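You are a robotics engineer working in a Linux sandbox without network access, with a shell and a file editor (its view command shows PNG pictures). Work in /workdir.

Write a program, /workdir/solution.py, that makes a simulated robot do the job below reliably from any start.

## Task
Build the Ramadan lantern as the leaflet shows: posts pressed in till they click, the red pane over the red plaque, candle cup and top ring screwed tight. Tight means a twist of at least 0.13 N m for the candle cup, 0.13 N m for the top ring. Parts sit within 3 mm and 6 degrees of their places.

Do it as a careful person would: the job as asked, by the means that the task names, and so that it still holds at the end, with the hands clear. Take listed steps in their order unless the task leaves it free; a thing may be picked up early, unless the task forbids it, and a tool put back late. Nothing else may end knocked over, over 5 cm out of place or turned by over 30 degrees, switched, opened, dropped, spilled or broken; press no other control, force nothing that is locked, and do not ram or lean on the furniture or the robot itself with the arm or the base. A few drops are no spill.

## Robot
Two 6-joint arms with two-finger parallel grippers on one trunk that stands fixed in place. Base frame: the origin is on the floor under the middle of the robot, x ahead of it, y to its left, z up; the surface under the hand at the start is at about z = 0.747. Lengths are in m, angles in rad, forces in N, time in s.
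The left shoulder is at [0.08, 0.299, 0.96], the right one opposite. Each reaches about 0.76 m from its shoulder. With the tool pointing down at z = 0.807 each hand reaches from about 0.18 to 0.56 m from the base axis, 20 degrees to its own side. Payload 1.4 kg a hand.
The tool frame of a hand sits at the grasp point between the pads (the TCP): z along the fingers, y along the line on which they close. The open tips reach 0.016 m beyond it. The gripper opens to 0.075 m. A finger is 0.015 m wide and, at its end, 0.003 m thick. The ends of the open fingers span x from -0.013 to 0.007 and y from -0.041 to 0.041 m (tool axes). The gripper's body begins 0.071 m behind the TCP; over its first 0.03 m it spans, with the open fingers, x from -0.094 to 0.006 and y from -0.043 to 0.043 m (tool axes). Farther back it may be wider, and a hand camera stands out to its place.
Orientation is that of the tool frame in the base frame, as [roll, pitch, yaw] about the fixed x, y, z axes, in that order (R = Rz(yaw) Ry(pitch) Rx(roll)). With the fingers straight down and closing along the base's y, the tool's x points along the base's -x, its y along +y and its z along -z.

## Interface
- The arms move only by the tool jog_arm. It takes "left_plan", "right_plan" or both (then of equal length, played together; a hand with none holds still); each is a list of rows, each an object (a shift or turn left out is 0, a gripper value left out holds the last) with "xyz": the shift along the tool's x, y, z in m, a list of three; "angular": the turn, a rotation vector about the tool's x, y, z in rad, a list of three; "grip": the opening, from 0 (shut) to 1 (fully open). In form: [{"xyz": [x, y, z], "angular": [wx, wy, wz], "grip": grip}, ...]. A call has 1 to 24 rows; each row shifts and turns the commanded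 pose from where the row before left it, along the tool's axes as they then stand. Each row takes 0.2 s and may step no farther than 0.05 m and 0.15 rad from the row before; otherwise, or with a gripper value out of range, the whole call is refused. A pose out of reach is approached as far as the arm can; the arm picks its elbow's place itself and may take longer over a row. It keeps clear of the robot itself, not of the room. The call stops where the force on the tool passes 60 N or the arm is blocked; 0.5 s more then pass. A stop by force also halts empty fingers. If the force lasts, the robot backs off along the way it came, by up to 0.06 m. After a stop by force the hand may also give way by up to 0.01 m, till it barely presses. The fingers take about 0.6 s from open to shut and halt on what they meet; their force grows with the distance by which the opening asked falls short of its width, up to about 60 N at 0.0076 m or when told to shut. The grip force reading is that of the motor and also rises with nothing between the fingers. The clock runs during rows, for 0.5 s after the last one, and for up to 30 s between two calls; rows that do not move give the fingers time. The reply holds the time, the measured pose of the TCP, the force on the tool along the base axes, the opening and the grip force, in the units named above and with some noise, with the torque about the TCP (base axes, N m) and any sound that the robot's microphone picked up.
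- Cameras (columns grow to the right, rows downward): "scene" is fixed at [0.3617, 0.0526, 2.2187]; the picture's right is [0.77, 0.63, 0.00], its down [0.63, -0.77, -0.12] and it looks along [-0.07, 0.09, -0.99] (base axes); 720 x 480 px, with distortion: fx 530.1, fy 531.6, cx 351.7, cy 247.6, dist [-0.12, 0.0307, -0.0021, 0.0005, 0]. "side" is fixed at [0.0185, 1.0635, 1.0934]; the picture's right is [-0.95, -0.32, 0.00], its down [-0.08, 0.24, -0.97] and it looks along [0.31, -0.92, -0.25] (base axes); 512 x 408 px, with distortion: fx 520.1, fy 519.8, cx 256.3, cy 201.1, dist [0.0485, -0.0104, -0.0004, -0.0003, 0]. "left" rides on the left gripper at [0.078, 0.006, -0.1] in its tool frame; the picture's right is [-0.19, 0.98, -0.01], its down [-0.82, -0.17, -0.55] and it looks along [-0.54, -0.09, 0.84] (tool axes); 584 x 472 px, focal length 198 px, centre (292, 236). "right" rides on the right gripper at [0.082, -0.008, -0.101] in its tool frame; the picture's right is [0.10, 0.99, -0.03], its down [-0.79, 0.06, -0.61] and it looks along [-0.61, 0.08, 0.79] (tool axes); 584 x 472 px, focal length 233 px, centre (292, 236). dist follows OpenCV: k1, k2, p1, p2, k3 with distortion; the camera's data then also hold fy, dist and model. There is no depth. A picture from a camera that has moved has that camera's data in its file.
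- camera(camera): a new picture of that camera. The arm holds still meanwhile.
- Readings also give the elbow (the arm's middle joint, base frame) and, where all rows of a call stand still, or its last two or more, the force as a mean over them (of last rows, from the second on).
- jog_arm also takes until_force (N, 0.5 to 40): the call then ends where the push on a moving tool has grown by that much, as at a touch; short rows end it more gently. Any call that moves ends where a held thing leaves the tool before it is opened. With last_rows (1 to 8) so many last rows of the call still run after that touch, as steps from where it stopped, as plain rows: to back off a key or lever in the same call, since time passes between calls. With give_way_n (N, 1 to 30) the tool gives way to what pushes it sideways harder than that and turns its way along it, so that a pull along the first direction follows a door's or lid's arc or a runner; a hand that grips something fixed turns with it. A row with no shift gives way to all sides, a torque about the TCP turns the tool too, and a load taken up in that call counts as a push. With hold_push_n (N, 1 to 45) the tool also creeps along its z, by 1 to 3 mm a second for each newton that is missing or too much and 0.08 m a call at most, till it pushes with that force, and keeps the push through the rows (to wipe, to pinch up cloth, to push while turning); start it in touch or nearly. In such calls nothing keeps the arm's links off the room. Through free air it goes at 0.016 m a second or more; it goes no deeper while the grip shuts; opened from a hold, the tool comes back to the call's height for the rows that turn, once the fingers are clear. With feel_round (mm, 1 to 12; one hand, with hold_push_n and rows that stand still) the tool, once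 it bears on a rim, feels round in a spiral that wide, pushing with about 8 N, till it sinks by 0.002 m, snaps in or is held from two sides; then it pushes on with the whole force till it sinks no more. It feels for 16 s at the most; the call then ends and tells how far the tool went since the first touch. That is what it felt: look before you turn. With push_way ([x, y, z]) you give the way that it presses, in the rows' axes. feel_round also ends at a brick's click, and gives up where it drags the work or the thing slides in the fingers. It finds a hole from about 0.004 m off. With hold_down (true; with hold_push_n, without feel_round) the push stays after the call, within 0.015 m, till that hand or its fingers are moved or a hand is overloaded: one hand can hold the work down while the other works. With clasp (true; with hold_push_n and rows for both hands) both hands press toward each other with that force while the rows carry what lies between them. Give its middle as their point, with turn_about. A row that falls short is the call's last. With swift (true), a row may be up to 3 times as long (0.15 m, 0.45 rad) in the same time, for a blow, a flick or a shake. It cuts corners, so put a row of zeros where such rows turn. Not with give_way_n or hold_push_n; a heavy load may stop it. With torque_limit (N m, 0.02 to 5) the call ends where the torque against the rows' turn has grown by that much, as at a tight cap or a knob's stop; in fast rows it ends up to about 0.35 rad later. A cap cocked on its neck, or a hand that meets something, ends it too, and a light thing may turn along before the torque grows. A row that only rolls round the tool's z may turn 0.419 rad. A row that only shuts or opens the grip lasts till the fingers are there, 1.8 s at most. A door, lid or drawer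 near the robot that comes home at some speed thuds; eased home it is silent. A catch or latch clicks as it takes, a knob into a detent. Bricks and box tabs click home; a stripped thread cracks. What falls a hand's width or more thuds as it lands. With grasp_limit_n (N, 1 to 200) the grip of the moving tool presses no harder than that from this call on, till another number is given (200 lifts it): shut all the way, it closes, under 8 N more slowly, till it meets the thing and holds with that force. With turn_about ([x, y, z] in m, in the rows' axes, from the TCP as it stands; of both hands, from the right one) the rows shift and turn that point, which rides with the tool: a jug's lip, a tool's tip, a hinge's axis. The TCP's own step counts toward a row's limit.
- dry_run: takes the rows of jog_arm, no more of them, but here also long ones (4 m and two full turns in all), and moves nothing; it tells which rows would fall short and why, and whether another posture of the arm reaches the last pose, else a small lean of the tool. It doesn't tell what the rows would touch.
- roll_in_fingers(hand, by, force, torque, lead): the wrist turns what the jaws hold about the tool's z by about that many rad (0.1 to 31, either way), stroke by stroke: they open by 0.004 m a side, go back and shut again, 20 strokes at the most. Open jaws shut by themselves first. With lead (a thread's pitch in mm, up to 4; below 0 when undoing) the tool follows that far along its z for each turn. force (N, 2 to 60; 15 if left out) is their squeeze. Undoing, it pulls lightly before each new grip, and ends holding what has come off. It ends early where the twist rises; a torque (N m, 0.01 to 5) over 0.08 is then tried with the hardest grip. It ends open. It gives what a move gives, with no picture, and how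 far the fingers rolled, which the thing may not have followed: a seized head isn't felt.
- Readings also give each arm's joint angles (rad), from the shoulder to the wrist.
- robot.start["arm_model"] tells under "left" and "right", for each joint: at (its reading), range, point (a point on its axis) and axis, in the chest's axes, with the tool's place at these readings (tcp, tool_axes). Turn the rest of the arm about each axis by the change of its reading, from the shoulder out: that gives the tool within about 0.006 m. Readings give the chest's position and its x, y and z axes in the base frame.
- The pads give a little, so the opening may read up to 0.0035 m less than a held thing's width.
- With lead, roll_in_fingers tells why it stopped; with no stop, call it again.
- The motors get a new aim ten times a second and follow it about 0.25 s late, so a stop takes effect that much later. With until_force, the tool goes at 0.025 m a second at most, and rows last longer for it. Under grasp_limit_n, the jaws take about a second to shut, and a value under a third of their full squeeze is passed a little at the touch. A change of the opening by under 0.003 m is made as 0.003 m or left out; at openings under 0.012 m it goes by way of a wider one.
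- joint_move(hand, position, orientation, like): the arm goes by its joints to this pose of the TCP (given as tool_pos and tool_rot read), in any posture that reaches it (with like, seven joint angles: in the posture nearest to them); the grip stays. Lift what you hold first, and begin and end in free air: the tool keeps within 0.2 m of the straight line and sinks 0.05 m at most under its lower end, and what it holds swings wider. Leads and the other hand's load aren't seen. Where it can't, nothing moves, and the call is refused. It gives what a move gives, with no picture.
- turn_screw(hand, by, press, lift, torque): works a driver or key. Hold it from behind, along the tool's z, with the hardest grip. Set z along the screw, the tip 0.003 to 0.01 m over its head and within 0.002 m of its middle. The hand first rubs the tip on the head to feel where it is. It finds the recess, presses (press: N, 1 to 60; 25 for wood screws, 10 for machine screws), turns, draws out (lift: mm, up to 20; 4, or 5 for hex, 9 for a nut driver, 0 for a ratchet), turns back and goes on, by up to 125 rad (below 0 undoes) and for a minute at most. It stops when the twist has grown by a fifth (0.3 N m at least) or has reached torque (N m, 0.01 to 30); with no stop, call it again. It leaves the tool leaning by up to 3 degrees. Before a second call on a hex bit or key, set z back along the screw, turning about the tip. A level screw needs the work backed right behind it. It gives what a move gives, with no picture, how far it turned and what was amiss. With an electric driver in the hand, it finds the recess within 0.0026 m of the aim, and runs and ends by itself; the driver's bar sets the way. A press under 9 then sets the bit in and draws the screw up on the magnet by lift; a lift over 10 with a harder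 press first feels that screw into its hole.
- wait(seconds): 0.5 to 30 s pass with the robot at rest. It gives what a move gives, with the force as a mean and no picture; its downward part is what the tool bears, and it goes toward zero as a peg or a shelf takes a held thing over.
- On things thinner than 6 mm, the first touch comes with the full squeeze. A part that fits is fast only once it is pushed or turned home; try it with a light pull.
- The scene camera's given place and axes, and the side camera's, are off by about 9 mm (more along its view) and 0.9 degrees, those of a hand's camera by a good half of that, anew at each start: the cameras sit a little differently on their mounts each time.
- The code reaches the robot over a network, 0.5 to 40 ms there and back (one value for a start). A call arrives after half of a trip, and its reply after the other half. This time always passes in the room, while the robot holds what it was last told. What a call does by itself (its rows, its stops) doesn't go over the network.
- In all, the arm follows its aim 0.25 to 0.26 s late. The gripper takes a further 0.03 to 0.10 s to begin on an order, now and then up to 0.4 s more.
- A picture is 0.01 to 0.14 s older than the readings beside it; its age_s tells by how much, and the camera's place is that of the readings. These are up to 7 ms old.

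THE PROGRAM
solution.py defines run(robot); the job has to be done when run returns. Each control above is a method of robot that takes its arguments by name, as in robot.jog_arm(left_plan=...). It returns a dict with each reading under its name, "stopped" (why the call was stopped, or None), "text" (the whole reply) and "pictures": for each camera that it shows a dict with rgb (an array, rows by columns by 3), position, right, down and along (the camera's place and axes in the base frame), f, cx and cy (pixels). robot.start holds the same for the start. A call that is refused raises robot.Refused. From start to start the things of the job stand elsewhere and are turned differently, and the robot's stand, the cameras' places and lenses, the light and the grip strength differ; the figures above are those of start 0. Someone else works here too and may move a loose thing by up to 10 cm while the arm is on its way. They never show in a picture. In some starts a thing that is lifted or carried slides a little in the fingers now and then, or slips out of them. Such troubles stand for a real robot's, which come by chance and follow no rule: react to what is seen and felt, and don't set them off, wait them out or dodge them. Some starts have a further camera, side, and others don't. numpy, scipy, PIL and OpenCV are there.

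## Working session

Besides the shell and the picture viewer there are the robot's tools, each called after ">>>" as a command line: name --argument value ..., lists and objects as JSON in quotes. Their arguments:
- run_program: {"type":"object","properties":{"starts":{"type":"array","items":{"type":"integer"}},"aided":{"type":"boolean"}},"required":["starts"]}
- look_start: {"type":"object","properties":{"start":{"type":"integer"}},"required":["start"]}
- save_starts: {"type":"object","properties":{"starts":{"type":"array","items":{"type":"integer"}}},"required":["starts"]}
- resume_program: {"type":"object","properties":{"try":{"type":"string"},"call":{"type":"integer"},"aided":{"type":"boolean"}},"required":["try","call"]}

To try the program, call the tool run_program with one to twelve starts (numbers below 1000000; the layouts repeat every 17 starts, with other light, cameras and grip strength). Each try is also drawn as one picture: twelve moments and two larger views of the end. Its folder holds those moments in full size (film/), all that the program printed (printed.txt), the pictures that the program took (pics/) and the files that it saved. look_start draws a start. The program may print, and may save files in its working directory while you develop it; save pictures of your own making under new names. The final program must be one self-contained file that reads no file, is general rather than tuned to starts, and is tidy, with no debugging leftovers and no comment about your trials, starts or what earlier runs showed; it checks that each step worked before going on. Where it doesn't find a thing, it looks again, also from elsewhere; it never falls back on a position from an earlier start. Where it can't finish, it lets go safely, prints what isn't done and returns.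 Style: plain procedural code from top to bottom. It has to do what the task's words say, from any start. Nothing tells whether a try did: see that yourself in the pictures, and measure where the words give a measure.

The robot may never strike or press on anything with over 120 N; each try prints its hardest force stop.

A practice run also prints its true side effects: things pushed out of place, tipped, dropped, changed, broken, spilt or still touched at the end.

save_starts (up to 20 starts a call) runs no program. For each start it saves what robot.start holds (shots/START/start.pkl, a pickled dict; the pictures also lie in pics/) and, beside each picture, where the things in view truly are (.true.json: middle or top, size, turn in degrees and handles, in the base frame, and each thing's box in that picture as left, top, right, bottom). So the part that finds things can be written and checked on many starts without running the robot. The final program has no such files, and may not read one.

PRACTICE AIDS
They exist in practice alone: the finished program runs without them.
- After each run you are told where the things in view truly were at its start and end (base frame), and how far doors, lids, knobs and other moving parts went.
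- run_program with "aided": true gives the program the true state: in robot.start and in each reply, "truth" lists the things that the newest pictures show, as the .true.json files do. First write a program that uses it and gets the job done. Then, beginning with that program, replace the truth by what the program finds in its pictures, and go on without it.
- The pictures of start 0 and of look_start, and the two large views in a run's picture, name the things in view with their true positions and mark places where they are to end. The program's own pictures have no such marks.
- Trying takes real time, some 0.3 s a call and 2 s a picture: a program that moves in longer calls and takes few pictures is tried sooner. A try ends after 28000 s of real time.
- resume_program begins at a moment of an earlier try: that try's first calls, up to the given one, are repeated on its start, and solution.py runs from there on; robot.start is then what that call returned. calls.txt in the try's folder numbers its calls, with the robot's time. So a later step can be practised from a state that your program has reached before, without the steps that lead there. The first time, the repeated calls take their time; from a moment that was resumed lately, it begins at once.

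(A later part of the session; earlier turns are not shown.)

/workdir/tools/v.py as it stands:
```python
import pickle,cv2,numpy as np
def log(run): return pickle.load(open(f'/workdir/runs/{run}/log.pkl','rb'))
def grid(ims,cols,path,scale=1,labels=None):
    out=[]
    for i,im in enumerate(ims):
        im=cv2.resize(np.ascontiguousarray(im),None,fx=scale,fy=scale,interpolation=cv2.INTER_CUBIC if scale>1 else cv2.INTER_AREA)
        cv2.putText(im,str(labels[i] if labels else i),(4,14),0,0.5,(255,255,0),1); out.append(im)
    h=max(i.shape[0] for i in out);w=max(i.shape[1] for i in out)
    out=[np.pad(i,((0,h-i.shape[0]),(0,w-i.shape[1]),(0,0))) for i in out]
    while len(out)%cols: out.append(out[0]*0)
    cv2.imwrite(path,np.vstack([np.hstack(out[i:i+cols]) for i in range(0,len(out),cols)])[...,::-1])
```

```bash
cd /workdir && cat src/e_finding.py
```

```text
# ---------------------------------------------------------------- finding things by colour and shape

CELL = 0.003
PANE_COLOURS = ('red', 'green', 'blue', 'yellow')
POSTS = ('post 1', 'post 2', 'post 3', 'post 4')
LAYERS = np.arange(27) * 2 * CELL
# How each kind can rest on a level top; all but the ring are laid out upright.
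RESTS = {kind: [np.eye(3), rx(QUARTER)] for kind in ('post', 'pane', 'candle')}
RESTS.update(plinth=[np.eye(3)], roof=[np.eye(3), rx(2.18)], cup=[np.eye(3), rx(1.1), rx(QUARTER), rx(np.pi)],
             ring=[rx(1.81), rx(1.45) @ rz(0.6), rx(1.45) @ rz(-0.6), np.eye(3)])


def learn_greys(views):
    """Each camera's colour cast, from its own grey fingers."""
    for hand in HANDS:
        own = [view for view in views if view['hand'] == hand]
        fingers = cv2.erode(1 - beside_gripper(own[0], 1), np.ones((25, 25), np.uint8)) > 0
        grey = np.median([np.median(view['rgb'][fingers], axis=0) / np.median(view['rgb'][fingers]) for view in own], 0)
        ARM[hand]['grey'] = (grey / grey.mean()).astype(np.float32)


def likeness(view, colour, rgb):
    """How much some pixels of a view look like a colour, from 0 to 1."""
    r, g, b = np.log(rgb / ARM[view['hand']]['grey'] + 6).transpose(2, 0, 1)
    if colour == 'red':
        value = np.minimum(r - g - 0.45, 2.5 * (r - g) - (r - b)) / 0.5
    elif colour == 'green':
        value = (g - np.maximum(r, b + 0.1)) / 0.3
    elif colour == 'blue':
        value = (b - g - 0.3) / 0.4
    elif colour == 'white':
        value = np.exp(np.minimum(r, b)) / 200
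    else:
        value = np.minimum(r - b - 0.45, 4 * (0.66 * (r - b) - r + g)) / 0.9
    return np.clip(value, 0, 1)


def seen_on(plane, size, cell, view, picture):
    """A picture as it falls on a plane; rows run along the plane's x, columns along its y."""
    P = (inv(view['T']) @ plane)[:3]
    H = np.array([[view['f'], 0, CENTRE[0]], [0, view['f'], CENTRE[1]], [0, 0, 1]]) @ (P[:, [1, 0, 3]] * [cell, cell, 1])
    flat = cv2.warpPerspective(picture, H, (size[1], size[0]), flags=cv2.INTER_LINEAR | cv2.WARP_INVERSE_MAP)
    flat[H[2, 0] * np.arange(size[1]) + H[2, 1] * np.arange(size[0])[:, None] + H[2, 2] < 0.02] = 0
    return flat


def trust_in(view, level):
    """How much each pixel counts: the hand not at all; on a level plane the near ones most, the leaflet not."""
    weight = beside_gripper(view, 4).astype(np.float32)
    if level:
        eye, way = view['T'][:3, 3], rays(view, np.indices((59, 73))[::-1].reshape(2, -1).T * 8 + 3.5)
        nearness = np.exp(-0.7 * (norm(way[:, :2]) / np.maximum(-way[:, 2], 0.01)) ** 2)
        nearness[hidden(eye + 2 * way, eye, np.vstack([solids_of([THINGS['leaflet']]), view['hands']]))] = 0
        weight *= cv2.resize(nearness.reshape(59, 73).astype(np.float32), SIZE)
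    return weight


def below(view, plane, size, cell):
    """The first and last cells of the part of a grid that lies near a view."""
    return np.clip((apply(inv(plane), view['T'][:3, 3])[:2] + [[-0.5], [0.5]]) / cell, 0, size).astype(int)


def mosaic(views, picture_of, planes, size, cell=CELL):
    """The mean of the views' pictures on some planes."""
    total = np.zeros((len(planes), *size, np.atleast_3d(picture_of(views[0])).shape[2] + 1), np.float32)
    for view in views:
        low, high = below(view, planes[0], size, cell)
        if np.all(high > low):
            weight = trust_in(view, planes[0][2, 2] > 0.9)
            weighted = np.dstack([np.atleast_3d(picture_of(view)) * weight[..., None], weight]).astype(np.float32)
            for plane, part in zip(planes, total[:, low[0]:high[0], low[1]:high[1]]):
                part += seen_on(plane @ shift(*low * cell, 0), high - low, cell, view, weighted)
    return total[..., :-1] / (total[..., -1:] + 0.02)


def bench():
    """The strip of the table in front of the leaflet, as a patch: its corner's pose and its size in cells."""
    corner = THINGS['leaflet']['T'] @ shift(-0.6, -0.42, 0)
    return raised(corner, WORLD['table'] - corner[2, 3]), np.array([400, 170])


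def patch_around(point, reach):
    return shift(point[0] - reach, point[1] - reach, WORLD['table']), np.full(2, int(2 * reach / CELL))


def colour_volume(views, colour, patch, heights):
    planes = [raised(patch[0], height) for height in heights]
    return mosaic(views, lambda view: np.sqrt(likeness(view, colour, view['rgb'])), planes, patch[1])[..., 0]


def level_edges(views, patch, height):
    """The level edges at a height, as complex numbers: twice the angle of the edge's normal, and as their
    length how well the views agree on it."""
    plane, size = patch[0] @ shift(-CELL / 4, -CELL / 4, height), patch[1]
    total, count = np.zeros(2 * size, np.complex64), np.full(2 * size, 0.3, np.float32)
    for view in views:
        low, high = below(view, plane, 2 * size, CELL / 2)
        if np.all(high > low + 2):
            flat, weight = (seen_on(plane @ shift(*low * CELL / 2, 0), high - low, CELL / 2, view, picture)
                            for picture in (np.sqrt(view['rgb'] + np.float32(4)), np.sqrt(trust_in(view, True))))
            twice = sum(np.moveaxis((cv2.Sobel(flat, -1, 0, 1) + 1j * cv2.Sobel(flat, -1, 1, 0)) ** 2, 2, 0))
            weight = cv2.erode(weight, np.ones((5, 5), np.uint8))
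            total[low[0]:high[0], low[1]:high[1]] += weight * twice / (np.abs(twice) + 4)
            count[low[0]:high[0], low[1]:high[1]] += weight
    return (total / count).reshape(size[0], 2, size[1], 2).mean((1, 3))


def resting(kind, R):
    """The pose of a part that is turned by R and rests on a level top, with its middle over the origin."""
    thing = {'kind': kind, 'T': pose(R)}
    return pose(R, [*-middle(thing)[:2], -skin(thing)[:, 2].min()])


def best_cells(values, count):
    return np.column_stack(np.unravel_index(np.argsort(-values.ravel())[:count], values.shape))


def look_up(grid, cells, offsets):
    strides = np.array(grid.strides) // grid.itemsize
    return grid.ravel().take((cells @ strides[-2:])[:, None] + offsets.round().astype(int) @ strides, mode='clip')


def best_places(kind, patch, cells, poses, scores):
    """The poses that score best, each at a place of its own that no known thing takes up."""
    taken, left, places = solids_of(THINGS.values()), np.max(scores, axis=0), []
    while left.max() > 0 and len(places) < 4:
        i = left.argmax()
        thing = {'kind': kind, 'T': patch[0] @ shift(*cells[i] * CELL, 0) @ poses[np.argmax([row[i] for row in scores])]}
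        left[norm(cells - cells[i]) * CELL < 0.018] = 0
        if (distance([middle(thing) + 0.01 * UP], taken)[0] > 0.008 and (distance(skin(thing), taken) < -0.002).mean() < 0.04
                and distance([middle(thing)], WORLD['furniture'])[0] > -0.004):
            places.append(thing['T'])
    return places


def places_by_body(kind, rests, patch, volume):
    """Where a part would be full of its colour and the space round it not."""
    poses, scores, cells, root = [], [], None, np.sqrt(volume)
    for R in rests:
        rest = {'kind': kind, 'T': resting(kind, R)}
        cloud = np.random.default_rng(0).uniform(skin(rest).min(0) - 0.02, skin(rest).max(0) + 0.02, (30000, 3))
        cloud = cloud[cloud[:, 2] > 0.12 * skin(rest)[:, 2].max()]
        gap = distance(cloud, solids_of([rest]))
        inside, around = cloud[(gap < 0) & (gap > -0.008)][:90], cloud[(gap > 0.006) & (gap < 0.016)][:130]
        if cells is None:
            layer = volume[int((inside[:, 2].mean() + 0.009) / (2 * CELL))]
            width = 2 * int(np.ptp(inside[:, :2], axis=0).min() / CELL / 2) + 1
            cells = best_cells(cv2.blur(layer, (width, width)) - cv2.blur(layer, (2 * width + 5, 2 * width + 5)), 4000)
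        turns = np.arange(24) * np.pi / 12 if R[2, 2] < 0.9 else np.arange(9 if SYMMETRY[kind] else 1) * np.pi / 18
        for T in [pose(rz(turn), height * UP) for turn in turns for height in (0, BOARD * WORLD['mm'])]:
            fill, halo = (look_up(root, cells, apply(T, p)[:, [2, 0, 1]] / CELL / [2, 1, 1]) for p in (inside, around))
            scores.append(fill.mean(1) - np.square(np.square(halo)).mean(1) ** 0.25)
            poses.append(T @ rest['T'])
    return best_places(kind, patch, cells, poses, scores)


def places_by_rim(kind, patch, edges_at, tint_at):
    """Where level edges and the colour at them look like a standing pane's or candle's top, or the ring's loop."""
    mm = WORLD['mm']
    if kind == 'ring':
        marks, heights = np.vstack([hoop(LOOP + k * WIRE, 0) for k in (-1, 0, 1)]), np.array([7, 13, 19]) * mm
        hanging = pose(rx(QUARTER)) @ shift(0, 0, -LOOP_MIDDLE * mm)
    else:
        marks = edge([-PANE_HALF, 0, 0], [PANE_HALF, 0, 0], 3) if kind == 'pane' else hoop(11, 0)
        heights = np.add([0, BOARD], PANE_TOP if kind == 'pane' else CANDLE_TOP) * mm
        hanging = shift(0, 0, -heights[0])
    width, inward, power = {'pane': (3, 0.7, 1), 'candle': (9, 0.7, 3), 'ring': (13, 1, 1)}[kind]
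    layers, poses, scores = [(height, edges_at(height), tint_at(height - 3 * mm)) for height in heights], [], []
    cells = best_cells(sum(cv2.blur(np.abs(edges) * tint ** 2, (width, width)) for _, edges, tint in layers), 5000)
    for height, edges, tint in layers:
        for turn in np.arange(48 if kind == 'pane' else 1) * np.pi / 48:
            offsets, along = (marks[:, :3] @ rz(turn).T)[:, :2] * mm / CELL, marks[:, 3:] @ rz(turn).T
            met = (-look_up(edges, cells, offsets) * (along[:, 0] - 1j * along[:, 1]) ** 2).real.mean(1)
            scores.append(met * look_up(tint, cells, inward * offsets).mean(1) ** power)
            poses.append(pose(rz(turn), height * UP) @ hanging)
    return best_places(kind, patch, cells, poses, scores)


def colour_of(name):
    return {'candle': 'white'}.get(name, name if name in PANE_COLOURS else 'brass')


def kind_of(name):
    return 'pane' if name in PANE_COLOURS else name.split()[0]


def contrast(thing, views, most=0.3):
    """How much more of its colour a thing shows than what is seen just beside it."""
    own, sums = solids_of([thing]), np.zeros((2, 2))
    for view in views:
        eye, pixels = view['T'][:3, 3], project(view, skin(thing))
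        low, high = np.clip([pixels.min(0) - 6, pixels.max(0) + 6], 0, SIZE - 1)
        pixels = np.random.default_rng(0).uniform(low, high, (400, 2))
        near, far = (eye + rays(view, pixels) * (norm(middle(thing) - eye) + more) for more in (0, 0.15))
        free = ~hidden(near, eye, in_the_way(view, all_but(thing)))
        looks = likeness(view, colour_of(thing['name']), sample(view['rgb'], pixels[None], cv2.INTER_LINEAR))[0]
        beside = hidden(far, eye, own, -6 * MM) & ~hidden(far, eye, own, -1.5 * MM)
        sums += [(looks[free & part].sum(), (free & part).sum()) for part in (hidden(far, eye, own), beside)]
    return min(np.subtract(*sums[:, 0] / (sums[:, 1] + 5)), most)


def gleam(view):
    """How much brassier or brighter each pixel is than its surroundings."""
    looks = np.dstack([255 * likeness(view, 'brass', view['rgb']), view['rgb']]).astype(np.uint8)
    more = looks.astype(np.float32) - cv2.medianBlur(looks, 61)
    shine = cv2.morphologyEx(np.maximum(more[..., 1], 0), cv2.MORPH_TOPHAT, np.ones((7, 7), np.uint8))
    return cv2.GaussianBlur(np.clip(np.maximum(more[..., 0] / 255, shine / 80), 0, 0.6), (0, 0), 1.0)


def likeliest_rings(thing, views):
    """By random trial, the poses near a rough one in which the ring covers the most brass and the least else."""
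    rng, mm, T = np.random.default_rng(0), WORLD['mm'], thing['T']
    balls = np.vstack([circle(LOOP, 0, 20) @ rx(QUARTER) + LOOP_MIDDLE * UP, *(circle(8, z, 8) for z in (2.8, 9))]) * mm
    maps = [gleam(view) - 0.15 for view in views]
    poses = np.array([about(pivot, rz(k * np.pi / 10)) @ T for pivot in (apply(T, LOOP_MIDDLE * mm * UP), middle(thing)) for k in range(20)])
    for spread in 0.82 ** np.arange(12):
        moves = np.tile(np.eye(4), (800, 1, 1))
        moves[:, :3, :3] = Rotation.from_rotvec(rng.normal(0, spread, (800, 3)) * [0.15, 0.15, 0.4]).as_matrix()
        moves[:, :3, 3] = rng.normal(0, 0.003 * spread, (800, 3)) + 0.02 * (UP - moves[:, :3, 2])
        poses, worth = poses[np.arange(800) % 40] @ moves, 0
        cloud = balls @ poses[:, :3, :3].transpose(0, 2, 1) + poses[:, None, :3, 3]
        for view, looks in zip(views, maps):
            pixels = project(view, cloud)
            flat = (pixels @ [1, 1j] * norm(view['T'][:3, 3] - T[:3, 3]) / view['f']).astype(np.complex64)
            crowding = np.maximum(1 - np.abs(flat[:, None] - flat[:, :, None]) / 0.007, 0).sum(1)
            worth += (sample(looks, pixels, cv2.INTER_LINEAR) / crowding).sum(1)
        poses = poses[np.argsort(-worth)[:40]]
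    return poses[::6]


def likely_poses(thing):
    """A rough pose and those that it is easily mistaken for."""
    T, kind = thing['T'], thing['kind']
    if T[2, 2] < 0.9:
        return [raised(about(middle(thing), rotmat(turn * T[:3, 1])) @ T @ shift(0, 0, along * MM), height * MM)
                for turn, along, height in product((0, np.pi), (0, -6, 6), (0, 8))]
    levels = [T] + [raised(T, WORLD['table'] + height - T[2, 3]) for height in (0, BOARD * MM)]
    moves = [shift(x * MM, 0, 0) for x in (0, -7, 7)] if kind == 'pane' else [pose(rz(k * np.pi / 8)) for k in range(4)]
    return [level @ move for level in levels for move in moves] if kind in ('post', 'pane') else [T]


def settle(thing, views, hops=0):
    """Fits a thing that is known only roughly; returns how well its edges and its colour bear the result out."""
    views, kind, spread, reaches = best_views(thing, views, 8), thing['kind'], (5, 5, 3, 0.3, 0.3, 12), (4, 3, 2)
    if kind == 'ring':
        spread, reaches = (1.5, 1.5, 1.5, 6, 6, 6), (2.5, 2)
    elif kind == 'roof' or thing['T'][2, 2] < 0.9:
        spread, hops = (6, 6, 6, 6, 6, 10), 3 * hops
    starts = likeliest_rings(thing, views[:5]) if kind == 'ring' else likely_poses(thing)
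    fit_from(starts, [thing], views[:5], spread, (8, 6, 4, 3, 2) if kind in ('plinth', 'roof') else reaches, hops=hops,
             bonus=lambda: contrast(thing, views, 1) / 2 if hops and kind != 'candle' else 0)
    return fit([thing], views, spread, (2, 2, 1.5))[0] + contrast(thing, views)


def search(name, views, places):
    """Tries a part at some places in turn, and notes the one where it fits best."""
    best = (0.58, None)
    for tries, T in enumerate(places):
        thing = {'name': name, 'kind': kind_of(name), 'T': T}
        score = settle(thing, views)
        note('   try', name, middle(thing) * 1000, score, contrast(thing, best_views(thing, views, 8)), level=2)  # DEV
        best = max(best, (score, thing), key=lambda pair: pair[0])
        if best[0] > 0.8 - 0.03 * tries:
            break
    if best[1]:
        THINGS[name] = best[1]
        best[1]['score'] = best[0]  # DEV


def find_parts(names, views, patch, fallen=False):
    """Looks for some parts on a patch of the table; returns the names of those that it misses."""
    volume = cache(lambda colour: colour_volume(views, colour, patch, LAYERS) ** 3)
    edges_at = cache(lambda height: level_edges(views, patch, height))
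    for name in names:
        THINGS.pop(name, None)
        kind, colour, places = kind_of(name), colour_of(name), []
        rests = [[R] for R in RESTS[kind]] if fallen else [RESTS[kind][:3 if kind == 'ring' else 1]]
        if colour == 'brass' or fallen:
            places += [places_by_body(kind, some, patch, volume(colour)) for some in rests]
        if kind in ('pane', 'candle', 'ring'):
            places.append(places_by_rim(kind, patch, edges_at, lambda height: colour_volume(views, colour, patch, [height])[0]))
        search(name, views, [T for row in zip_longest(*places) for T in row if T is not None])
    return [name for name in names if name not in THINGS]


def find_leaflet(views, points):
    """Finds the leaning plane that holds most features, and the page from how they spread in it."""
    points, best = points[(points[:, 2] > WORLD['table'] - 0.04) & (norm(points[:, :2]) < 1.1)], (0, None, None)
    for turn in np.radians(np.arange(-170, -10, 0.5)):
        R = rz(turn) @ rx(QUARTER - PAGE_LEAN)
        depth = points @ R[:, 2]
        close = np.exp(-((depth - depth[:, None]) / 0.004) ** 2)
        if close.sum(1).max() > best[0]:
            best = (close.sum(1).max(), R, points[close[close.sum(1).argmax()] > 0.3])
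    _, R, printed = best
    printed = printed[np.all(np.abs((printed - np.median(printed, 0)) @ R) < [0.3, 0.22, 1], axis=1)]
    normal = np.linalg.svd(printed - printed.mean(0))[2][2]
    R = rotmat(np.cross(R[:, 2], normal) * np.sign(R[:, 2] @ normal)) @ R
    low, high = np.percentile(printed @ R, [2, 98], axis=0)
    page = pose(R, R @ ((low + high) / 2 - [0, PAGE_HEIGHT * MM / 2, 0]))
    leaflet = THINGS['leaflet'] = {'name': 'leaflet', 'kind': 'leaflet', 'T': page @ pose(rx(PAGE_LEAN - QUARTER))}
    views = best_views(leaflet, views, 10)
    for step, reaches in ((0.015, (8, 5, 3)), (0.006, (5, 4, 3, 2))):
        starts = [shift(*R @ [x, y, 0]) @ leaflet['T'] for x, y in product((-step, 0, step), repeat=2)]
        fit_from(starts, [leaflet], views[:6], (10, 10, 1, 0.2, 0.2, 2), reaches, page)
    return fit([leaflet], views, (4, 4, 2, 0.5, 0.5, 1), frame=page)[0] > 0.4


def read_leaflet(views):
    """The panes' colours in the order back, left, right, front, from the leaflet's fifth and sixth picture."""
    leaflet = THINGS['leaflet']
    page, views = leaflet['T'] @ pose(rx(QUARTER - PAGE_LEAN)), best_views(leaflet, views, 6)
    patches = [page @ shift(x * MM, y * MM, 0) for x, y in ((165, 208), (141, 204), (-154, 66), (-90, 225))]
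    colours = np.median(mosaic(views, lambda view: view['rgb'], patches, np.array([12, 18]), MM), axis=(1, 2))
    r, g, b = np.log((colours[:3] + 6) / (colours[3] + 6)).T
    looks = {'green': g - (r + b) / 2, 'blue': b - g, 'yellow': r - (g + b) / 2}
    note('leaflet', looks, level=2)  # DEV
    return (*max(permutations(looks), key=lambda order: sum(looks[c][i] for i, c in enumerate(order))), 'red')


def level_on(thing, views):
    """Turns the frame so that a thing stands level in it, and takes the table's height from its foot."""
    motion = about(thing['T'][:3, 3], rotmat(np.cross(thing['T'][:3, 2], UP)))
    for holder, key in [(arm, 'base') for arm in ARM.values()] + [(other, 'T') for other in THINGS.values()]:
        holder[key] = motion @ holder[key]
    place_views(views)
    WORLD['table'] = thing['T'][2, 3]


def find_plinth(views):
    """Finds the plinth, trying several sizes, and takes the size of all parts from it."""
    tried = []
    for scale in (0.94, 0.98, 1.02):
        make_shapes(scale)
        if not find_parts(['plinth'], views, bench()):
            plinth = THINGS['plinth']
            for _ in range(3):
                score, growth = fit([plinth], best_views(plinth, views, 16), (4, 4, 4, 0.3, 0.3, 3), growth=0.03)
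                make_shapes(WORLD['mm'] / MM * (1 + growth))
            tried.append((score, WORLD['mm'] / MM, plinth))
    if tried:
        note('plinth', [(round(a, 2), round(b, 3)) for a, b, _ in tried], level=2)  # DEV
        _, scale, THINGS['plinth'] = max(tried, key=lambda row: row[0])
        THINGS['plinth']['score'] = _  # DEV
        make_shapes(scale)
    return bool(tried)


def find_blocks(views, height, size, slack, count):
    """Finds the level rectangles of about a size that stand on the bench, such as the boards; returns their solids."""
    corner, cells = bench()[0] @ shift(-0.18, -0.03, 0), bench()[1] + [120, 40]
    edges, found, blocks = level_edges(views, (corner, cells), height), [], []
    half, leeway = (np.array(size) / 2 / CELL).round().astype(int), int(slack / CELL)
    for turn in np.radians(np.arange(-30, 30.1, 0.75)):
        T = about(np.r_[cells / 2, 0], rz(turn))
        along = cv2.warpAffine((edges * np.exp(-2j * turn)).real, T[[1, 0]][:, [1, 0, 3]], cells[::-1],
                               flags=cv2.INTER_LINEAR | cv2.WARP_INVERSE_MAP)
        lines = [cv2.blur(along, (2 * half[1] - 9, 1)), cv2.blur(-along, (1, 2 * half[0] - 9))]
        near = [np.sqrt(np.maximum(maximum_filter1d(lines[k], 2 * leeway + 1, k), 0)) for k in (0, 1)]
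        score = sum(np.roll(near[k], side * half[k], k) for k in (0, 1) for side in (-1, 1)) / 4
        for cell in best_cells(score * (score == maximum_filter1d(score.max(1), 150)[:, None]), count):
            steps = [cell[k] + side * half[k] + np.arange(-leeway, leeway + 1) for k in (0, 1) for side in (-1, 1)]
            cuts = [lines[0][:, cell[1]]] * 2 + [lines[1][cell[0]]] * 2
            sides = [step[cut.take(step, mode='clip').argmax()] for step, cut in zip(steps, cuts)]
            found.append((score[tuple(cell)], apply(corner, apply(T, block(*sides, -9, height / CELL)) * CELL)))
    for score, corners in sorted(found, key=lambda pair: -pair[0]):
        if score > 0.48 and len(blocks) < count and all(norm(corners.mean(0) - b.mean(0)) > 0.3 for b in blocks):
            note('block', score, corners.mean(0), level=2)  # DEV
            blocks.append(corners)
    return blocks


def turn_to_plaque(views):
    """Turns the plinth's frame so that the red plaque lies on its -y side; tells whether one side is clearly red."""
    plinth, mm, reds = THINGS['plinth'], WORLD['mm'], []
    for k in range(4):
        spots = apply(plinth['T'] @ pose(rz(k * QUARTER)), np.linspace([-18, -66, 14], [18, -66, 14], 9) * mm)
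        seen = [likeness(view, 'red', sample(view['rgb'], project(view, spots)[None])).mean() for view in views
                if share_seen(view, spots, THINGS.values()) > 0.8]
        reds.append(sum(seen) / (len(seen) + 1))
    move_to(WORLD['built'], plinth['T'] @ pose(rz(np.argmax(reds) * QUARTER)))
    note('plaque', np.array(reds))  # DEV
    return max(reds) > 0.1 + 1.5 * sorted(reds)[2]
```

```bash
cd /workdir && cat src/b_shapes.py src/d_views.py
```

```text
# ---------------------------------------------------------------- shapes
# Parts are given in mm, upright, from the middle of their foot. A solid is the convex hull of some corners.

FACES = 14
PLINTH_TOP, SOCKET, STUD = 20.0, 42.0, 10.0
PEG, POST_TOP, POST_HALF = 12.0, 121.0, 8.0
PANE_HALF, PANE_TOP = 37.25, 108.0
CUP_FLOOR, CUP_TOP, CANDLE_TOP = 16.0, 32.0, 58.0
SKIRT, EAVE, RIDGE, DOME_TOP = 8.0, 11.5, 47.0, 77.5
LOOP_MIDDLE, LOOP, WIRE = 29.5, 14.0, 2.8
BOARD = 12.0
PAGE_HALF, PAGE_HEIGHT, PAGE_LEAN = 210.0, 300.0, np.radians(30)

# Round pieces as (bottom, top, bottom radius, top radius); square ones likewise with half their width.
ROUND = {'plinth': [(PLINTH_TOP, PLINTH_TOP + STUD, 3, 3)],
         'cup': [(0, 14, 9, 9), (14, CUP_TOP, 16, 16)],
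         'candle': [(0, CANDLE_TOP, 11, 11)],
         'roof': [(RIDGE, 52, 15.7, 15.7), (52, 54.5, 15.7, 21.2), (54.5, 67, 21.2, 21.2), (67, DOME_TOP, 21.2, 11.2),
                  (DOME_TOP, DOME_TOP + STUD, 3, 3)],
         'ring': [(0, 11, 10.8, 10.8), (11, 15.5, 10.8, 6)]}
SQUARE = {'plinth': [(0, 2, 66, 66), (2, 8, 66, 60), (8, PLINTH_TOP, 60, 60)],
          'post': [(0, PEG, 4.5, 4.5), (PEG, POST_TOP, POST_HALF, POST_HALF)],
          'roof': [(0, SKIRT, 53, 53), (SKIRT, EAVE, 60, 60), (EAVE, RIDGE, 60, 17)]}
SYMMETRY = {'plinth': 4, 'cup': 0, 'candle': 0, 'post': 4, 'pane': 2, 'roof': 4, 'ring': 2}
SHAPES = {}


def rectangle(x0, x1, y0, y1, z):
    return np.array([(x0, y0, z), (x1, y0, z), (x1, y1, z), (x0, y1, z)], float)


def square(half, z):
    return rectangle(-half, half, -half, half, z)


def block(x0, x1, y0, y1, z0, z1):
    return np.vstack([rectangle(x0, x1, y0, y1, z0), rectangle(x0, x1, y0, y1, z1)])


def circle(radius, z, count=12):
    a = np.arange(count) * 2 * np.pi / count
    return np.c_[radius * np.cos(a), radius * np.sin(a), np.full(count, z)]


def faces_of(corners):
    planes = np.unique(ConvexHull(corners).equations.round(6) + 0.0, axis=0)
    return planes[np.arange(FACES) % len(planes)]


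def skin_of(solids, spacing):
    """Points all over some solids."""
    points = [np.vstack(solids)]
    for corners in solids:
        a, b = np.triu_indices(len(corners), 1)
        between = np.linspace(corners[a], corners[b], int(np.ptp(corners, axis=0).max() / spacing) + 3).reshape(-1, 3)
        points.append(between[distance(between, faces_of(corners)[None]) > -0.5 * MM])
    points = np.vstack(points)
    return points[np.unique((points / spacing).round(), axis=0, return_index=True)[1]]


def edge(a, b, spacing):
    """Marks along a straight edge: each is a point and the edge's direction."""
    a, b = np.asarray(a, float), np.asarray(b, float)
    count = max(2, round(norm(b - a) / spacing))
    return np.c_[np.linspace(a, b, count + 2)[1:-1], np.tile(unit(b - a), (count, 1))]


def rim(corners, spacing):
    return np.vstack([edge(a, b, spacing) for a, b in zip(corners, np.roll(corners, -1, 0))])


def ribs(lower, upper, spacing):
    return np.vstack([edge(a, b, spacing) for a, b in zip(lower, upper)])


def hoop(radius, z, count=20):
    points = circle(radius, z, count)
    return np.c_[points, unit(np.cross(UP, points))]


def roof_stars():
    """Marks on the dark stars of the roof's four slopes."""
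    star = circle(1, 0, 16) * np.tile([[1], [0.575]], (8, 1))
    marks = np.vstack([rim(radius * star + [x, y, 0], 9)[::3]
                       for x, y, radius in ((0, 31.7, 8.5), (-28.2, 12.4, 5.3), (28.2, 12.4, 5.3))])
    marks = marks.reshape(-1, 2, 3) @ rx(np.arctan2(RIDGE - EAVE, 43)).T + [[0, -60, EAVE], [0, 0, 0]]
    return np.vstack([(marks @ rz(k * QUARTER).T).reshape(-1, 6) for k in range(4)])


def make_shapes(scale):
    """Fills SHAPES with each kind's solids, skin and fixed edges, in metres."""
    solids = {kind: [np.vstack([circle(a, z0), circle(b, z1)]) for z0, z1, a, b in ROUND.get(kind, [])]
              + [np.vstack([square(a, z0), square(b, z1)]) for z0, z1, a, b in SQUARE.get(kind, [])]
              for kind in SYMMETRY}
    pane = block(-PANE_HALF, PANE_HALF, -1.5, 1.5, 0, PANE_TOP)
    page = rectangle(-PAGE_HALF, PAGE_HALF, 0, PAGE_HEIGHT, 0) @ rx(QUARTER - PAGE_LEAN).T
    ruled = np.array([[(x, 7, 0), (x, 269, 0)] for x in (-120.3, -40.1, 40.1, 120.3)]
                     + [[(-200, y, 0), (200, y, 0)] for y in (138, 269)]) @ rx(QUARTER - PAGE_LEAN).T
    solids['pane'] = [pane]
    solids['leaflet'] = [np.vstack([page, page[:2] + [0, 195, 0]])]
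    solids['ring'] += [block(LOOP - WIRE, LOOP + WIRE - 1, 1 - WIRE, WIRE - 1, -6, 6) @ ry(k * np.pi / 4).T
                       + LOOP_MIDDLE * UP for k in range(8)]
    edges = {'plinth': [rim(square(60, PLINTH_TOP), 7), rim(square(60, 8), 20), rim(square(66, 2), 14)]
             + [rim(square(4.9, PLINTH_TOP) + corner, 3) for corner in square(SOCKET, 0)],
             'cup': [hoop(16, CUP_TOP, 28), hoop(12.5, CUP_TOP), hoop(16, 14), hoop(9, 0)],
             'candle': [hoop(11, CANDLE_TOP), hoop(11, 0)],
             'post': [ribs(rectangle(-x, x, -y, y, PEG), rectangle(-x, x, -y, y, POST_TOP - 6), spacing)
                      for x, y, spacing in ((POST_HALF, POST_HALF, 6), (POST_HALF, 2, 14), (2, POST_HALF, 14))]
             + [rim(square(POST_HALF, PEG), 4), rim(square(4, POST_TOP), 4), rim(square(3.5, 0), 3),
                ribs(square(4.5, 1), square(4.5, PEG), 3)] + [rim(square(7, POST_TOP), 2)[k::7] for k in (0, 6)],
             'pane': [ribs(pane[:4], pane[4:], 6), rim(pane[:4], 7), rim(pane[4:], 5)],
             'roof': [rim(square(60, SKIRT), 8), rim(square(60, EAVE), 8), rim(square(53, 0), 10), roof_stars(),
                      ribs(square(60, EAVE), square(17, RIDGE), 6), hoop(11.2, DOME_TOP, 12)],
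             'ring': [hoop(10.8, 0), hoop(10.8, 11)],
             'leaflet': [rim(page, 12)] + [edge(a, b, 25) for a, b in ruled]}
    for kind in solids:
        size = MM if kind == 'leaflet' else scale * MM
        scaled = [corners * size for corners in solids[kind]]
        SHAPES[kind] = {'faces': np.array([faces_of(corners) for corners in scaled]),
                        'skin': skin_of(scaled, 0.002 + np.ptp(np.vstack(scaled), axis=0).max() / 12),
                        'edges': np.vstack(edges[kind]) * np.repeat([size, 1], 3)}
    WORLD['mm'] = scale * MM


def outline(kind, eye):
    """A part's edges and the flanks of its round pieces, as seen from a point in the part's own frame."""
    mm, marks = WORLD['mm'], [np.zeros((0, 6))]
    eye = eye / mm
    for z0, z1, a, b in ROUND.get(kind, []):
        facing = (a + (b - a) * (eye[2] - z0) / (z1 - z0)) / (norm(eye[:2]) + 1e-9)
        if abs(facing) < 1:
            for side in (-1, 1):
                out = rz(bearing(eye) + side * np.arccos(facing))[:, 0]
                marks.append(edge(a * out + z0 * UP, b * out + z1 * UP, 3))
    if kind == 'ring':
        core = hoop(LOOP, 0, 24).reshape(-1, 2, 3) @ rx(QUARTER).T
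        points, along = core[:, 0] + LOOP_MIDDLE * UP, core[:, 1]
        marks += [np.c_[points + side * unit(np.cross(along, eye - points)), along] for side in (-WIRE, WIRE)]
    return np.vstack([SHAPES[kind]['edges'], np.vstack(marks) * np.repeat([mm, 1], 3)])


def gripper(hand, width):
    """The shape of a hand in its tool frame: two solids for each finger, then rail, motor and camera."""
    key = (hand, round(width / (2 * MM)))
    if key not in SHAPES:
        solids, half = [], key[1]
        for side in (-1, 1):
            cuts = [rectangle(back, 6.5, side * half, side * (half + thick), z)
                    for z, back, thick in ((15.5, -4, 2.5), (-25, -46, 13), (-59, -92, 28))]
            solids += [np.vstack(cuts[:2]), np.vstack(cuts[1:])]
        camera = apply(ARM[hand]['bracket'], block(-14, 14, -14, 14, -32, -2) * MM) / MM
        solids += [block(-94, 7, -48, 48, -86, -59), block(-92, -60, -17, 17, -115, -86),
                   np.vstack([circle(30, -86), circle(30, -200)]) + [-44, 0, 0], camera,
                   np.vstack([camera[:4], block(-20, -15, -5, 5, -122, -112)[::2]])]
        solids = [corners * MM for corners in solids]
        fingers, body = skin_of(solids[0:3:2], 0.007), skin_of(solids[1:2] + solids[3:], 0.016)
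        SHAPES[key] = {'solids': solids, 'faces': np.array([faces_of(corners) for corners in solids]),
                       'fingers': fingers, 'body': body, 'skin': np.vstack([fingers, body])}
    return SHAPES[key]


def placed(faces, T):
    return faces @ inv(T)


def distance(points, faces):
    """About how far each point lies outside the nearest of some solids."""
    heights = faces[..., :3].reshape(-1, 3) @ np.transpose(points) + faces[..., 3].reshape(-1, 1)
    return heights.reshape(len(faces), FACES, len(points)).max(1).min(0, initial=1.0)


def hidden(points, eye, faces, graze=0.4 * MM):
    """Which points lie behind one of some solids."""
    at_eye = (faces[..., :3] @ eye + faces[..., 3] + graze)[..., None]
    at_point = faces[..., :3] @ points.T + faces[..., 3:] + graze
    crossing = at_eye / (at_eye - at_point + 1e-12)
    enters = np.where(at_eye > 0, np.where(at_point > 0, 2, crossing), 0).max(1)
    leaves = np.where((at_eye <= 0) & (at_point > 0), crossing, 1).min(1)
    return (enters < leaves).any(0)


def solids_of(things):
    return np.vstack([np.zeros((0, FACES, 4))] + [placed(SHAPES[t['kind']]['faces'], t['T']) for t in things])


# ---------------------------------------------------------------- views

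def project(view, points):
    Y = (np.asarray(points) - view['T'][:3, 3]) @ view['T'][:3, :3]
    return Y[..., :2] / np.maximum(Y[..., 2:], 1e-4) * view['f'] + CENTRE


def rays(view, pixels):
    return unit(np.c_[(pixels - CENTRE) / view['f'], np.ones(len(pixels))] @ view['T'][:3, :3].T)


def sample(picture, pixels, way=cv2.INTER_CUBIC):
    return cv2.remap(picture, np.clip(pixels, -9, 999).astype(np.float32), None, way)


def place_views(views):
    for view in views:
        arm = ARM[view['hand']]
        view['T'] = true_pose(view['hand'], view['q'], arm) @ arm['mount']
        view['hands'] = arm_solids(OTHER[view['hand']], *view['other'])


def beside_gripper(view, margin):
    """A mask of the pixels that the camera's own hand leaves free."""
    mask = np.ones(SIZE[::-1], np.uint8)
    lens = {'T': ARM[view['hand']]['mount'], 'f': view['f']}
    for corners in gripper(view['hand'], view['width'])['solids'][:7]:
        hull = cv2.convexHull(project(lens, np.maximum(corners, [-1, -1, -0.13])).round().astype(np.int32))
        cv2.fillConvexPoly(mask, hull, 0)
        cv2.polylines(mask, [hull], True, 0, 2 * margin)
    return mask


def in_frame(pixels, margin):
    return np.all((pixels > margin) & (pixels < SIZE - 1 - margin), axis=-1)


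def in_the_way(view, others):
    """The solids that may hide something in a view: both hands, the furniture and the other things."""
    hand = placed(gripper(view['hand'], view['width'])['faces'], view['T'] @ inv(ARM[view['hand']]['mount']))
    return np.vstack([np.vstack([hand[:7], view['hands']]) - [0, 0, 0, 1.5 * MM],
                      WORLD['furniture'] + [0, 0, 0, 4 * MM], solids_of(others)])


def share_seen(view, points, others):
    seen = in_frame(project(view, points), 6)
    return (seen & ~hidden(points, view['T'][:3, 3], in_the_way(view, others))).mean() if seen.any() else 0.0


def skin(thing):
    return apply(thing['T'], SHAPES[thing['kind']]['skin'])


def middle(thing):
    own = SHAPES[thing['kind']]['skin']
    return apply(thing['T'], (own.min(0) + own.max(0)) / 2)


def all_but(*things):
    return [thing for thing in THINGS.values() if not any(thing is other for other in things)]


def best_views(thing, views, count):
    points, others = skin(thing)[::4], all_but(thing)
    worth = np.array([share_seen(view, points, others) / norm(view['T'][:3, 3] - middle(thing)) for view in views])
    return [views[i] for i in np.argsort(-worth)[:count] if worth[i] > 0.25 * worth.max()]


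# ---------------------------------------------------------------- fitting shapes to edges

UNITS = np.repeat([MM, np.pi / 180], 3)


def edges_near(view, things, reach, blockers):
    """Looks across each visible mark for an edge: the marks' places, their offsets in pixels, the edges'
    strength, and how the offsets change with the marks' places and with a shift of the picture.
    Very near marks are measured in coarser pixels."""
    eye, marks = view['T'][:3, 3], []
    for thing in things:
        own = outline(thing['kind'], apply(inv(thing['T']), eye))
        marks.append(np.c_[apply(thing['T'], own[:, :3]), own[:, 3:] @ thing['T'][:3, :3].T])
    marks = np.vstack(marks)
    marks = marks[in_frame(project(view, marks[:, :3]), reach + 3) & ~hidden(marks[:, :3], eye, solids_of(things))]
    marks = marks[~hidden(marks[:, :3], eye, blockers)]
    if len(marks) < 4:
        return None
    points, pixels = marks[:, :3], project(view, marks[:, :3])
    along = unit(project(view, points + 1e-4 * marks[:, 3:]) - pixels)
    across, steps = along[:, ::-1] * [-1, 1], np.arange(-reach - 1, reach + 1.01, 0.5)
    depth = ((points - eye) @ view['T'][:3, 2])[:, None]
    zoom = np.maximum(1, 0.11 / depth)
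    cuts = pixels[:, None] + steps[:, None] * (zoom * across)[:, None]
    light = np.array([sample(view['rgb'], cuts + k * (zoom * along)[:, None]) + 4.0 for k in (-1, 0, 1)]) ** 2.2
    rows = 7.3 * light / light.mean((0, 2), keepdims=True) ** 0.773
    profile = rows.mean(0)
    slope = norm(profile[:, 2:] - profile[:, :-2])
    clean = slope[:, 1:-1] - norm(rows[2] - rows[0])[:, 2:-2] / 2
    peak = (slope[:, 1:-1] >= slope[:, :-2]) & (slope[:, 1:-1] > slope[:, 2:])
    i, k = np.arange(len(points)), (peak * np.clip(clean, 0, 25) * np.exp(-0.7 * (steps[2:-2] / reach) ** 2)).argmax(1)
    a, b, c = slope[i, k], slope[i, k + 1], slope[i, k + 2]
    offset = steps[k + 2] + 0.25 * np.clip((a - c) / np.minimum(a - 2 * b + c, -1e-6), -1, 1)
    by_place = np.c_[across * view['f'], -(across * (pixels - CENTRE)).sum(1)] @ view['T'][:3, :3].T
    return points, offset, peak[i, k] * np.clip((clean[i, k] - 2.5) / 8, 0, 1), by_place / depth / zoom, across / zoom


def fit(things, views, spread, reaches=(3, 2, 1.5), frame=None, growth=1e-6):
    """Moves some things together till their edges meet those in the views. The spread tells how far they may
    shift (mm) and turn (degrees) along the frame's axes. Returns the share of their edges that was met, and
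    how much larger than their shapes they seem."""
    frame = pose(p=middle(things[0])) if frame is None else frame
    spread = np.r_[spread * UNITS, growth, [v['slack'] for v in views for _ in 'xy']]
    views, blockers = [dict(view) for view in views], [in_the_way(view, all_but(*things)) for view in views]
    moved, size = np.zeros(len(spread)), len(spread)
    for reach in reaches:
        J, offsets, weights = [np.zeros((0, size))], [], []
        for n, view in enumerate(views):
            seen = edges_near(view, things, reach, blockers[n])
            if seen:
                points, offset, strength, by_place, across = seen
                arm, by_place = apply(inv(frame), points), by_place @ frame[:3, :3]
                J.append(np.zeros((len(points), size)))
                J[-1][:, :7] = np.c_[by_place, np.cross(arm, by_place), (arm * by_place).sum(1)]
                J[-1][:, 7 + 2 * n:9 + 2 * n] = across
                offsets.extend(offset)
                weights.extend(strength)
        J, offsets, weights, step = np.vstack(J), np.array(offsets), np.array(weights), np.zeros(size)
        for scale in reach * np.array([1, 0.6, 0.4, 0.3, 0.3]):
            trust = weights / (1 + ((offsets - J @ step) / (1.5 * scale)) ** 2) ** 2 / 0.6 ** 2
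            step = np.linalg.solve((J.T * trust) @ J + np.diag(spread ** -2.0),
                                   J.T @ (trust * offsets) - moved / spread ** 2)
        moved += step * (np.arange(size) != 6)
        for view, (x, y) in zip(views, step[7:].reshape(-1, 2)):
            view['T'] = view['T'] @ pose(rotmat([y / view['f'], -x / view['f'], 0]))
        for thing in things:
            thing['T'] = frame @ nudge(step) @ inv(frame) @ thing['T']
        frame = frame @ shift(*step[:3])
    return (weights * (np.abs(offsets - J @ step) < 0.7)).sum() / (len(weights) + 10), step[6]


def move_to(things, T):
    """Moves some things together, so that the first gets a pose."""
    motion = T @ inv(things[0]['T'])
    for thing in things:
        thing['T'] = motion @ thing['T']
        thing['T'][:3, :3] = rotmat(rotvec(thing['T'][:3, :3]))


def fit_from(starts, things, views, spread, reaches=(6, 4, 3, 2, 1.5), frame=None, enough=2.0, bonus=lambda: 0, hops=0):
    """Fits some things from several poses of the first in turn, then from random hops off the best, till the best
    fit, with its bonus, is good enough, and keeps that."""
    best, rng = (-np.inf, None), np.random.default_rng(WORLD['troubles'])
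    for tries in range(len(starts) + hops):
        move_to(things, starts[tries] if tries < len(starts) else best[1])
        if tries >= len(starts):
            pivot = pose(p=middle(things[0])) if frame is None else frame
            move_to(things, pivot @ nudge(rng.normal(0, spread) * UNITS * rng.uniform(0.3, 1.2)) @ inv(pivot) @ best[1])
        score = fit(things, views, spread, reaches, frame)[0] + bonus()
        best = max(best, (score, things[0]['T']), key=lambda pair: pair[0])
        if best[0] > enough - 0.012 * min(tries, 10):
            break
    move_to(things, best[1])
    WORLD['fits'] = tries  # DEV
    return best[0]
```

```bash
cd /workdir && cat tools/env.py tools/u7.py; ls runs/035_start43 | grep -i "post" | tr '\n' ' '; grep -n "closer post\|Trouble" runs/035_start43/log.txt | cut -c1-170
```

```text
import os
os.environ['OPENBLAS_NUM_THREADS']='1'
import sys,glob,pickle,time
sys.path.insert(0,'/workdir/tools')
from v import grid
for f in sorted(glob.glob('/workdir/src/*.py')): exec(compile(open(f).read(),f,'exec'))
cv2.setNumThreads(1)
np.set_printoptions(precision=2,suppress=True,linewidth=200)
VERB=[1]
def note(*a,level=1):
    if level<=VERB[0]: print(*[round(float(x),3) if isinstance(x,(float,np.floating)) else x for x in a])
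def short(n): return n.replace('lantern ', '').replace(' glass pane', '').replace('corner ', '').replace('candle cup', 'cup').replace('top ', '')
def load_survey(s):
    arm,views=pickle.load(open(sorted(glob.glob(f'/workdir/runs/*_start{s}/survey.pkl'))[0],'rb'))
    ARM.clear();SHAPES.clear();THINGS.clear();WORLD.clear();ARM.update(arm);WORLD['errors']=np.zeros(48)
    for h in HANDS: ARM[h].update(arm_from(np.zeros(24),h))
    WORLD.update(furniture=TRUNK,missed=[],troubles=0,table=0.75)
    for v in views: v['other']=(PARKED[OTHER[v['hand']]],0.075);v['slack']=0.2
    place_views(views);make_shapes(1.0)
    th={}
    for v in views:
        for t in v.pop('truth') or []:
            L=th.setdefault(short(t['name']),[])
            if all(norm(np.array(t['centre'])-u['centre'])>0.01 for u in L): L.append(t)
    return views,th
def load_cal(s):
    views,th=load_survey(s);arm,WORLD['errors'],P=pickle.load(open(f'/workdir/view/cal/{s}.pkl','rb'));[ARM[h].update(arm_from(x,h)) for h,x in zip(HANDS,WORLD['errors'].reshape(2,-1))];place_views(views)
    return views,th,P
def draw(v,things,zoom=4,pad=14,size=360):
    M=[]
    for t in things:
        o=outline(t['kind'],apply(inv(t['T']),v['T'][:3,3]));M.append(apply(t['T'],o[:,:3]))
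    M=np.vstack(M);ok=~hidden(M,v['T'][:3,3],np.vstack([solids_of(things),in_the_way(v,all_but(*things))]))
    uv=project(v,M);a=np.clip(uv.min(0)-pad,0,[570,460]).astype(int);b=np.clip(uv.max(0)+pad,a+8,[584,472]).astype(int)
    zoom=size/max(b-a)
    im=cv2.resize((255*(v['rgb'][a[1]:b[1],a[0]:b[0]]/255.)**0.8).astype(np.uint8),None,fx=zoom,fy=zoom,interpolation=cv2.INTER_CUBIC)
    for p in (uv[ok]-a+0.5)*zoom-0.5:
        if np.abs(p).max()<5000: cv2.circle(im,tuple(np.round(p*16).astype(int)),12,(0,255,255),-1,cv2.LINE_AA,4)
    return im[::-1,::-1]
def load_stage(s,tag='p'):
    views,th,P=load_cal(s);a,w,t=pickle.load(open(f'/workdir/view/cal/{tag}{s}.pkl','rb'))[:3];ARM.update(a);WORLD.update(w);THINGS.update(t);place_views(views);make_shapes(w['mm']/MM)
    return views,th,P
def load_state(path):
    calls,arm,world,things,extra=pickle.load(open(path if path[0]=='/' or path.startswith('runs') else '/workdir/runs/'+path,'rb'))
    ARM.clear();SHAPES.clear();THINGS.clear();WORLD.clear();ARM.update(arm);WORLD.update(world);THINGS.update(things);make_shapes(WORLD['mm']/MM);WORLD.setdefault('missed',[]);WORLD.setdefault('troubles',0)
    return extra
def load_keep(path,first=0):
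    views=load_state(path);d=os.path.dirname(path if path[0]=='/' or path.startswith('runs') else '/workdir/runs/'+path)
    F=sorted((f for f in glob.glob(d+'/pics/*.png') if '/000_' not in f),key=lambda f:int(os.path.basename(f).split('_')[0]))
    for v in views: v.setdefault('slack',1.0 if 'closer' in path else 0.2);v['rgb']=cv2.imread(F[v['pic']])[...,::-1].copy()
    return views
exec(open('/workdir/tools/env.py').read())
part=int(sys.argv[1]);rng=np.random.default_rng(part);rows={};tt=[]
for f in sorted(glob.glob('runs/03*/keep_*closer*.pkl'))[part::2]:
    views=load_keep(f);n=f.split('closer')[1][:-4].replace('post','post ');t=THINGS[n];T=t['T'];m=middle(t)
    s0=fit([t],views,(.01,)*6,(2,2,1.5))[0]+contrast(t,views)
    if s0<0.5: continue
    d=rz(rng.uniform(0,7))[:,0]*rng.uniform(2,14)*MM*(s0>0.95 or n=='candle')
    t['T']=shift(*d)@about(m,rz(rng.normal(0,0.08)))@T
    t0=time.time();fit_nearby(t,views,PART_ASIDE,6);settle(t,views,20);s=settle(t,views,20);tt.append(time.time()-t0)
    err=(middle(t)-m)*1000
    rows.setdefault(t['kind'],[]).append(round(s,2))
    if norm(err)>1.8 or s<s0-0.08: print(f[9:-4],f'{norm(d)*1000:.0f}',err.round(1),f'{s0:.2f} -> {s:.2f}')
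print({k:np.sort(r)[:4] for k,r in rows.items()},'time',np.mean(tt),len(tt))
keep_0352_closerpost4.pkl keep_0402_seatedpost4.pkl keep_0413_closerpost3.pkl keep_0433_closerpost3.pkl keep_0446_searchpost3.pkl keep_0452_closerpost3.pkl keep_0489_seatedpost3.pkl keep_0499_closerpost1.pkl keep_0505_closerpost2.pkl keep_0519_searchpost2.pkl keep_0525_closerpost2.pkl keep_0567_seatedpost1.pkl keep_0579_closerpost2.pkl keep_0595_closerpost2.pkl keep_0607_searchpost2.pkl keep_0613_closerpost2.pkl keep_0709_seatedpost2.pkl state_overpost1.pkl state_overpost2.pkl state_overpost3.pkl state_overpost4.pkl state_post1.pkl state_post2.pkl state_post3.pkl state_post4.pkl 122:#352 closer post 4 1.157 [ 0.52 -0.35 -0.39] [ 0.04 -0.13 -0.16]
158:#413 closer post 3 0.947 [-0.79 -0.21  0.38] [-0.17 -0.56 72.47]
163:Trouble: the post 3 has slipped out.
165:#433 closer post 3 0.105 [-0.93 -1.23 -1.86] [ 0.05  0.5  -0.88]
168:#452 closer post 3 1.031 [ 0.53 -0.65 -1.15] [ 0.18 -1.85 -0.24]
194:#499 closer post 1 0.629 [-1.03  0.61 -1.19] [-0.05 -0.11 -4.52]
196:#505 closer post 2 0.282 [0.27 0.71 0.32] [  0.5    0.74 -10.42]
199:#525 closer post 2 0.86 [-5.86 -3.71  1.98] [-1.66  2.27  1.22]
226:#579 closer post 2 0.775 [ 6.06  6.32 -5.06] [-2.03 -1.17  1.27]
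230:Trouble: the post 2 isn't in the jaws.
232:#595 closer post 2 0.304 [ 2.19  1.   -0.8 ] [-5.61 -4.33  1.2 ]
235:#613 closer post 2 0.745 [ 5.03  4.14 -0.32] [-1.51 -0.88 -0.3 ]
246:Trouble: the post 2 has slid in the jaws.
301:Trouble: the yellow sticks.
386:Trouble: the blue sticks.
394:Trouble: the blue has slid in the jaws.
402:Trouble: no hand can take the blue.
405:Trouble: no hand can take the blue.
408:Trouble: no hand can take the blue.
411:Trouble: no hand can take the blue.
```

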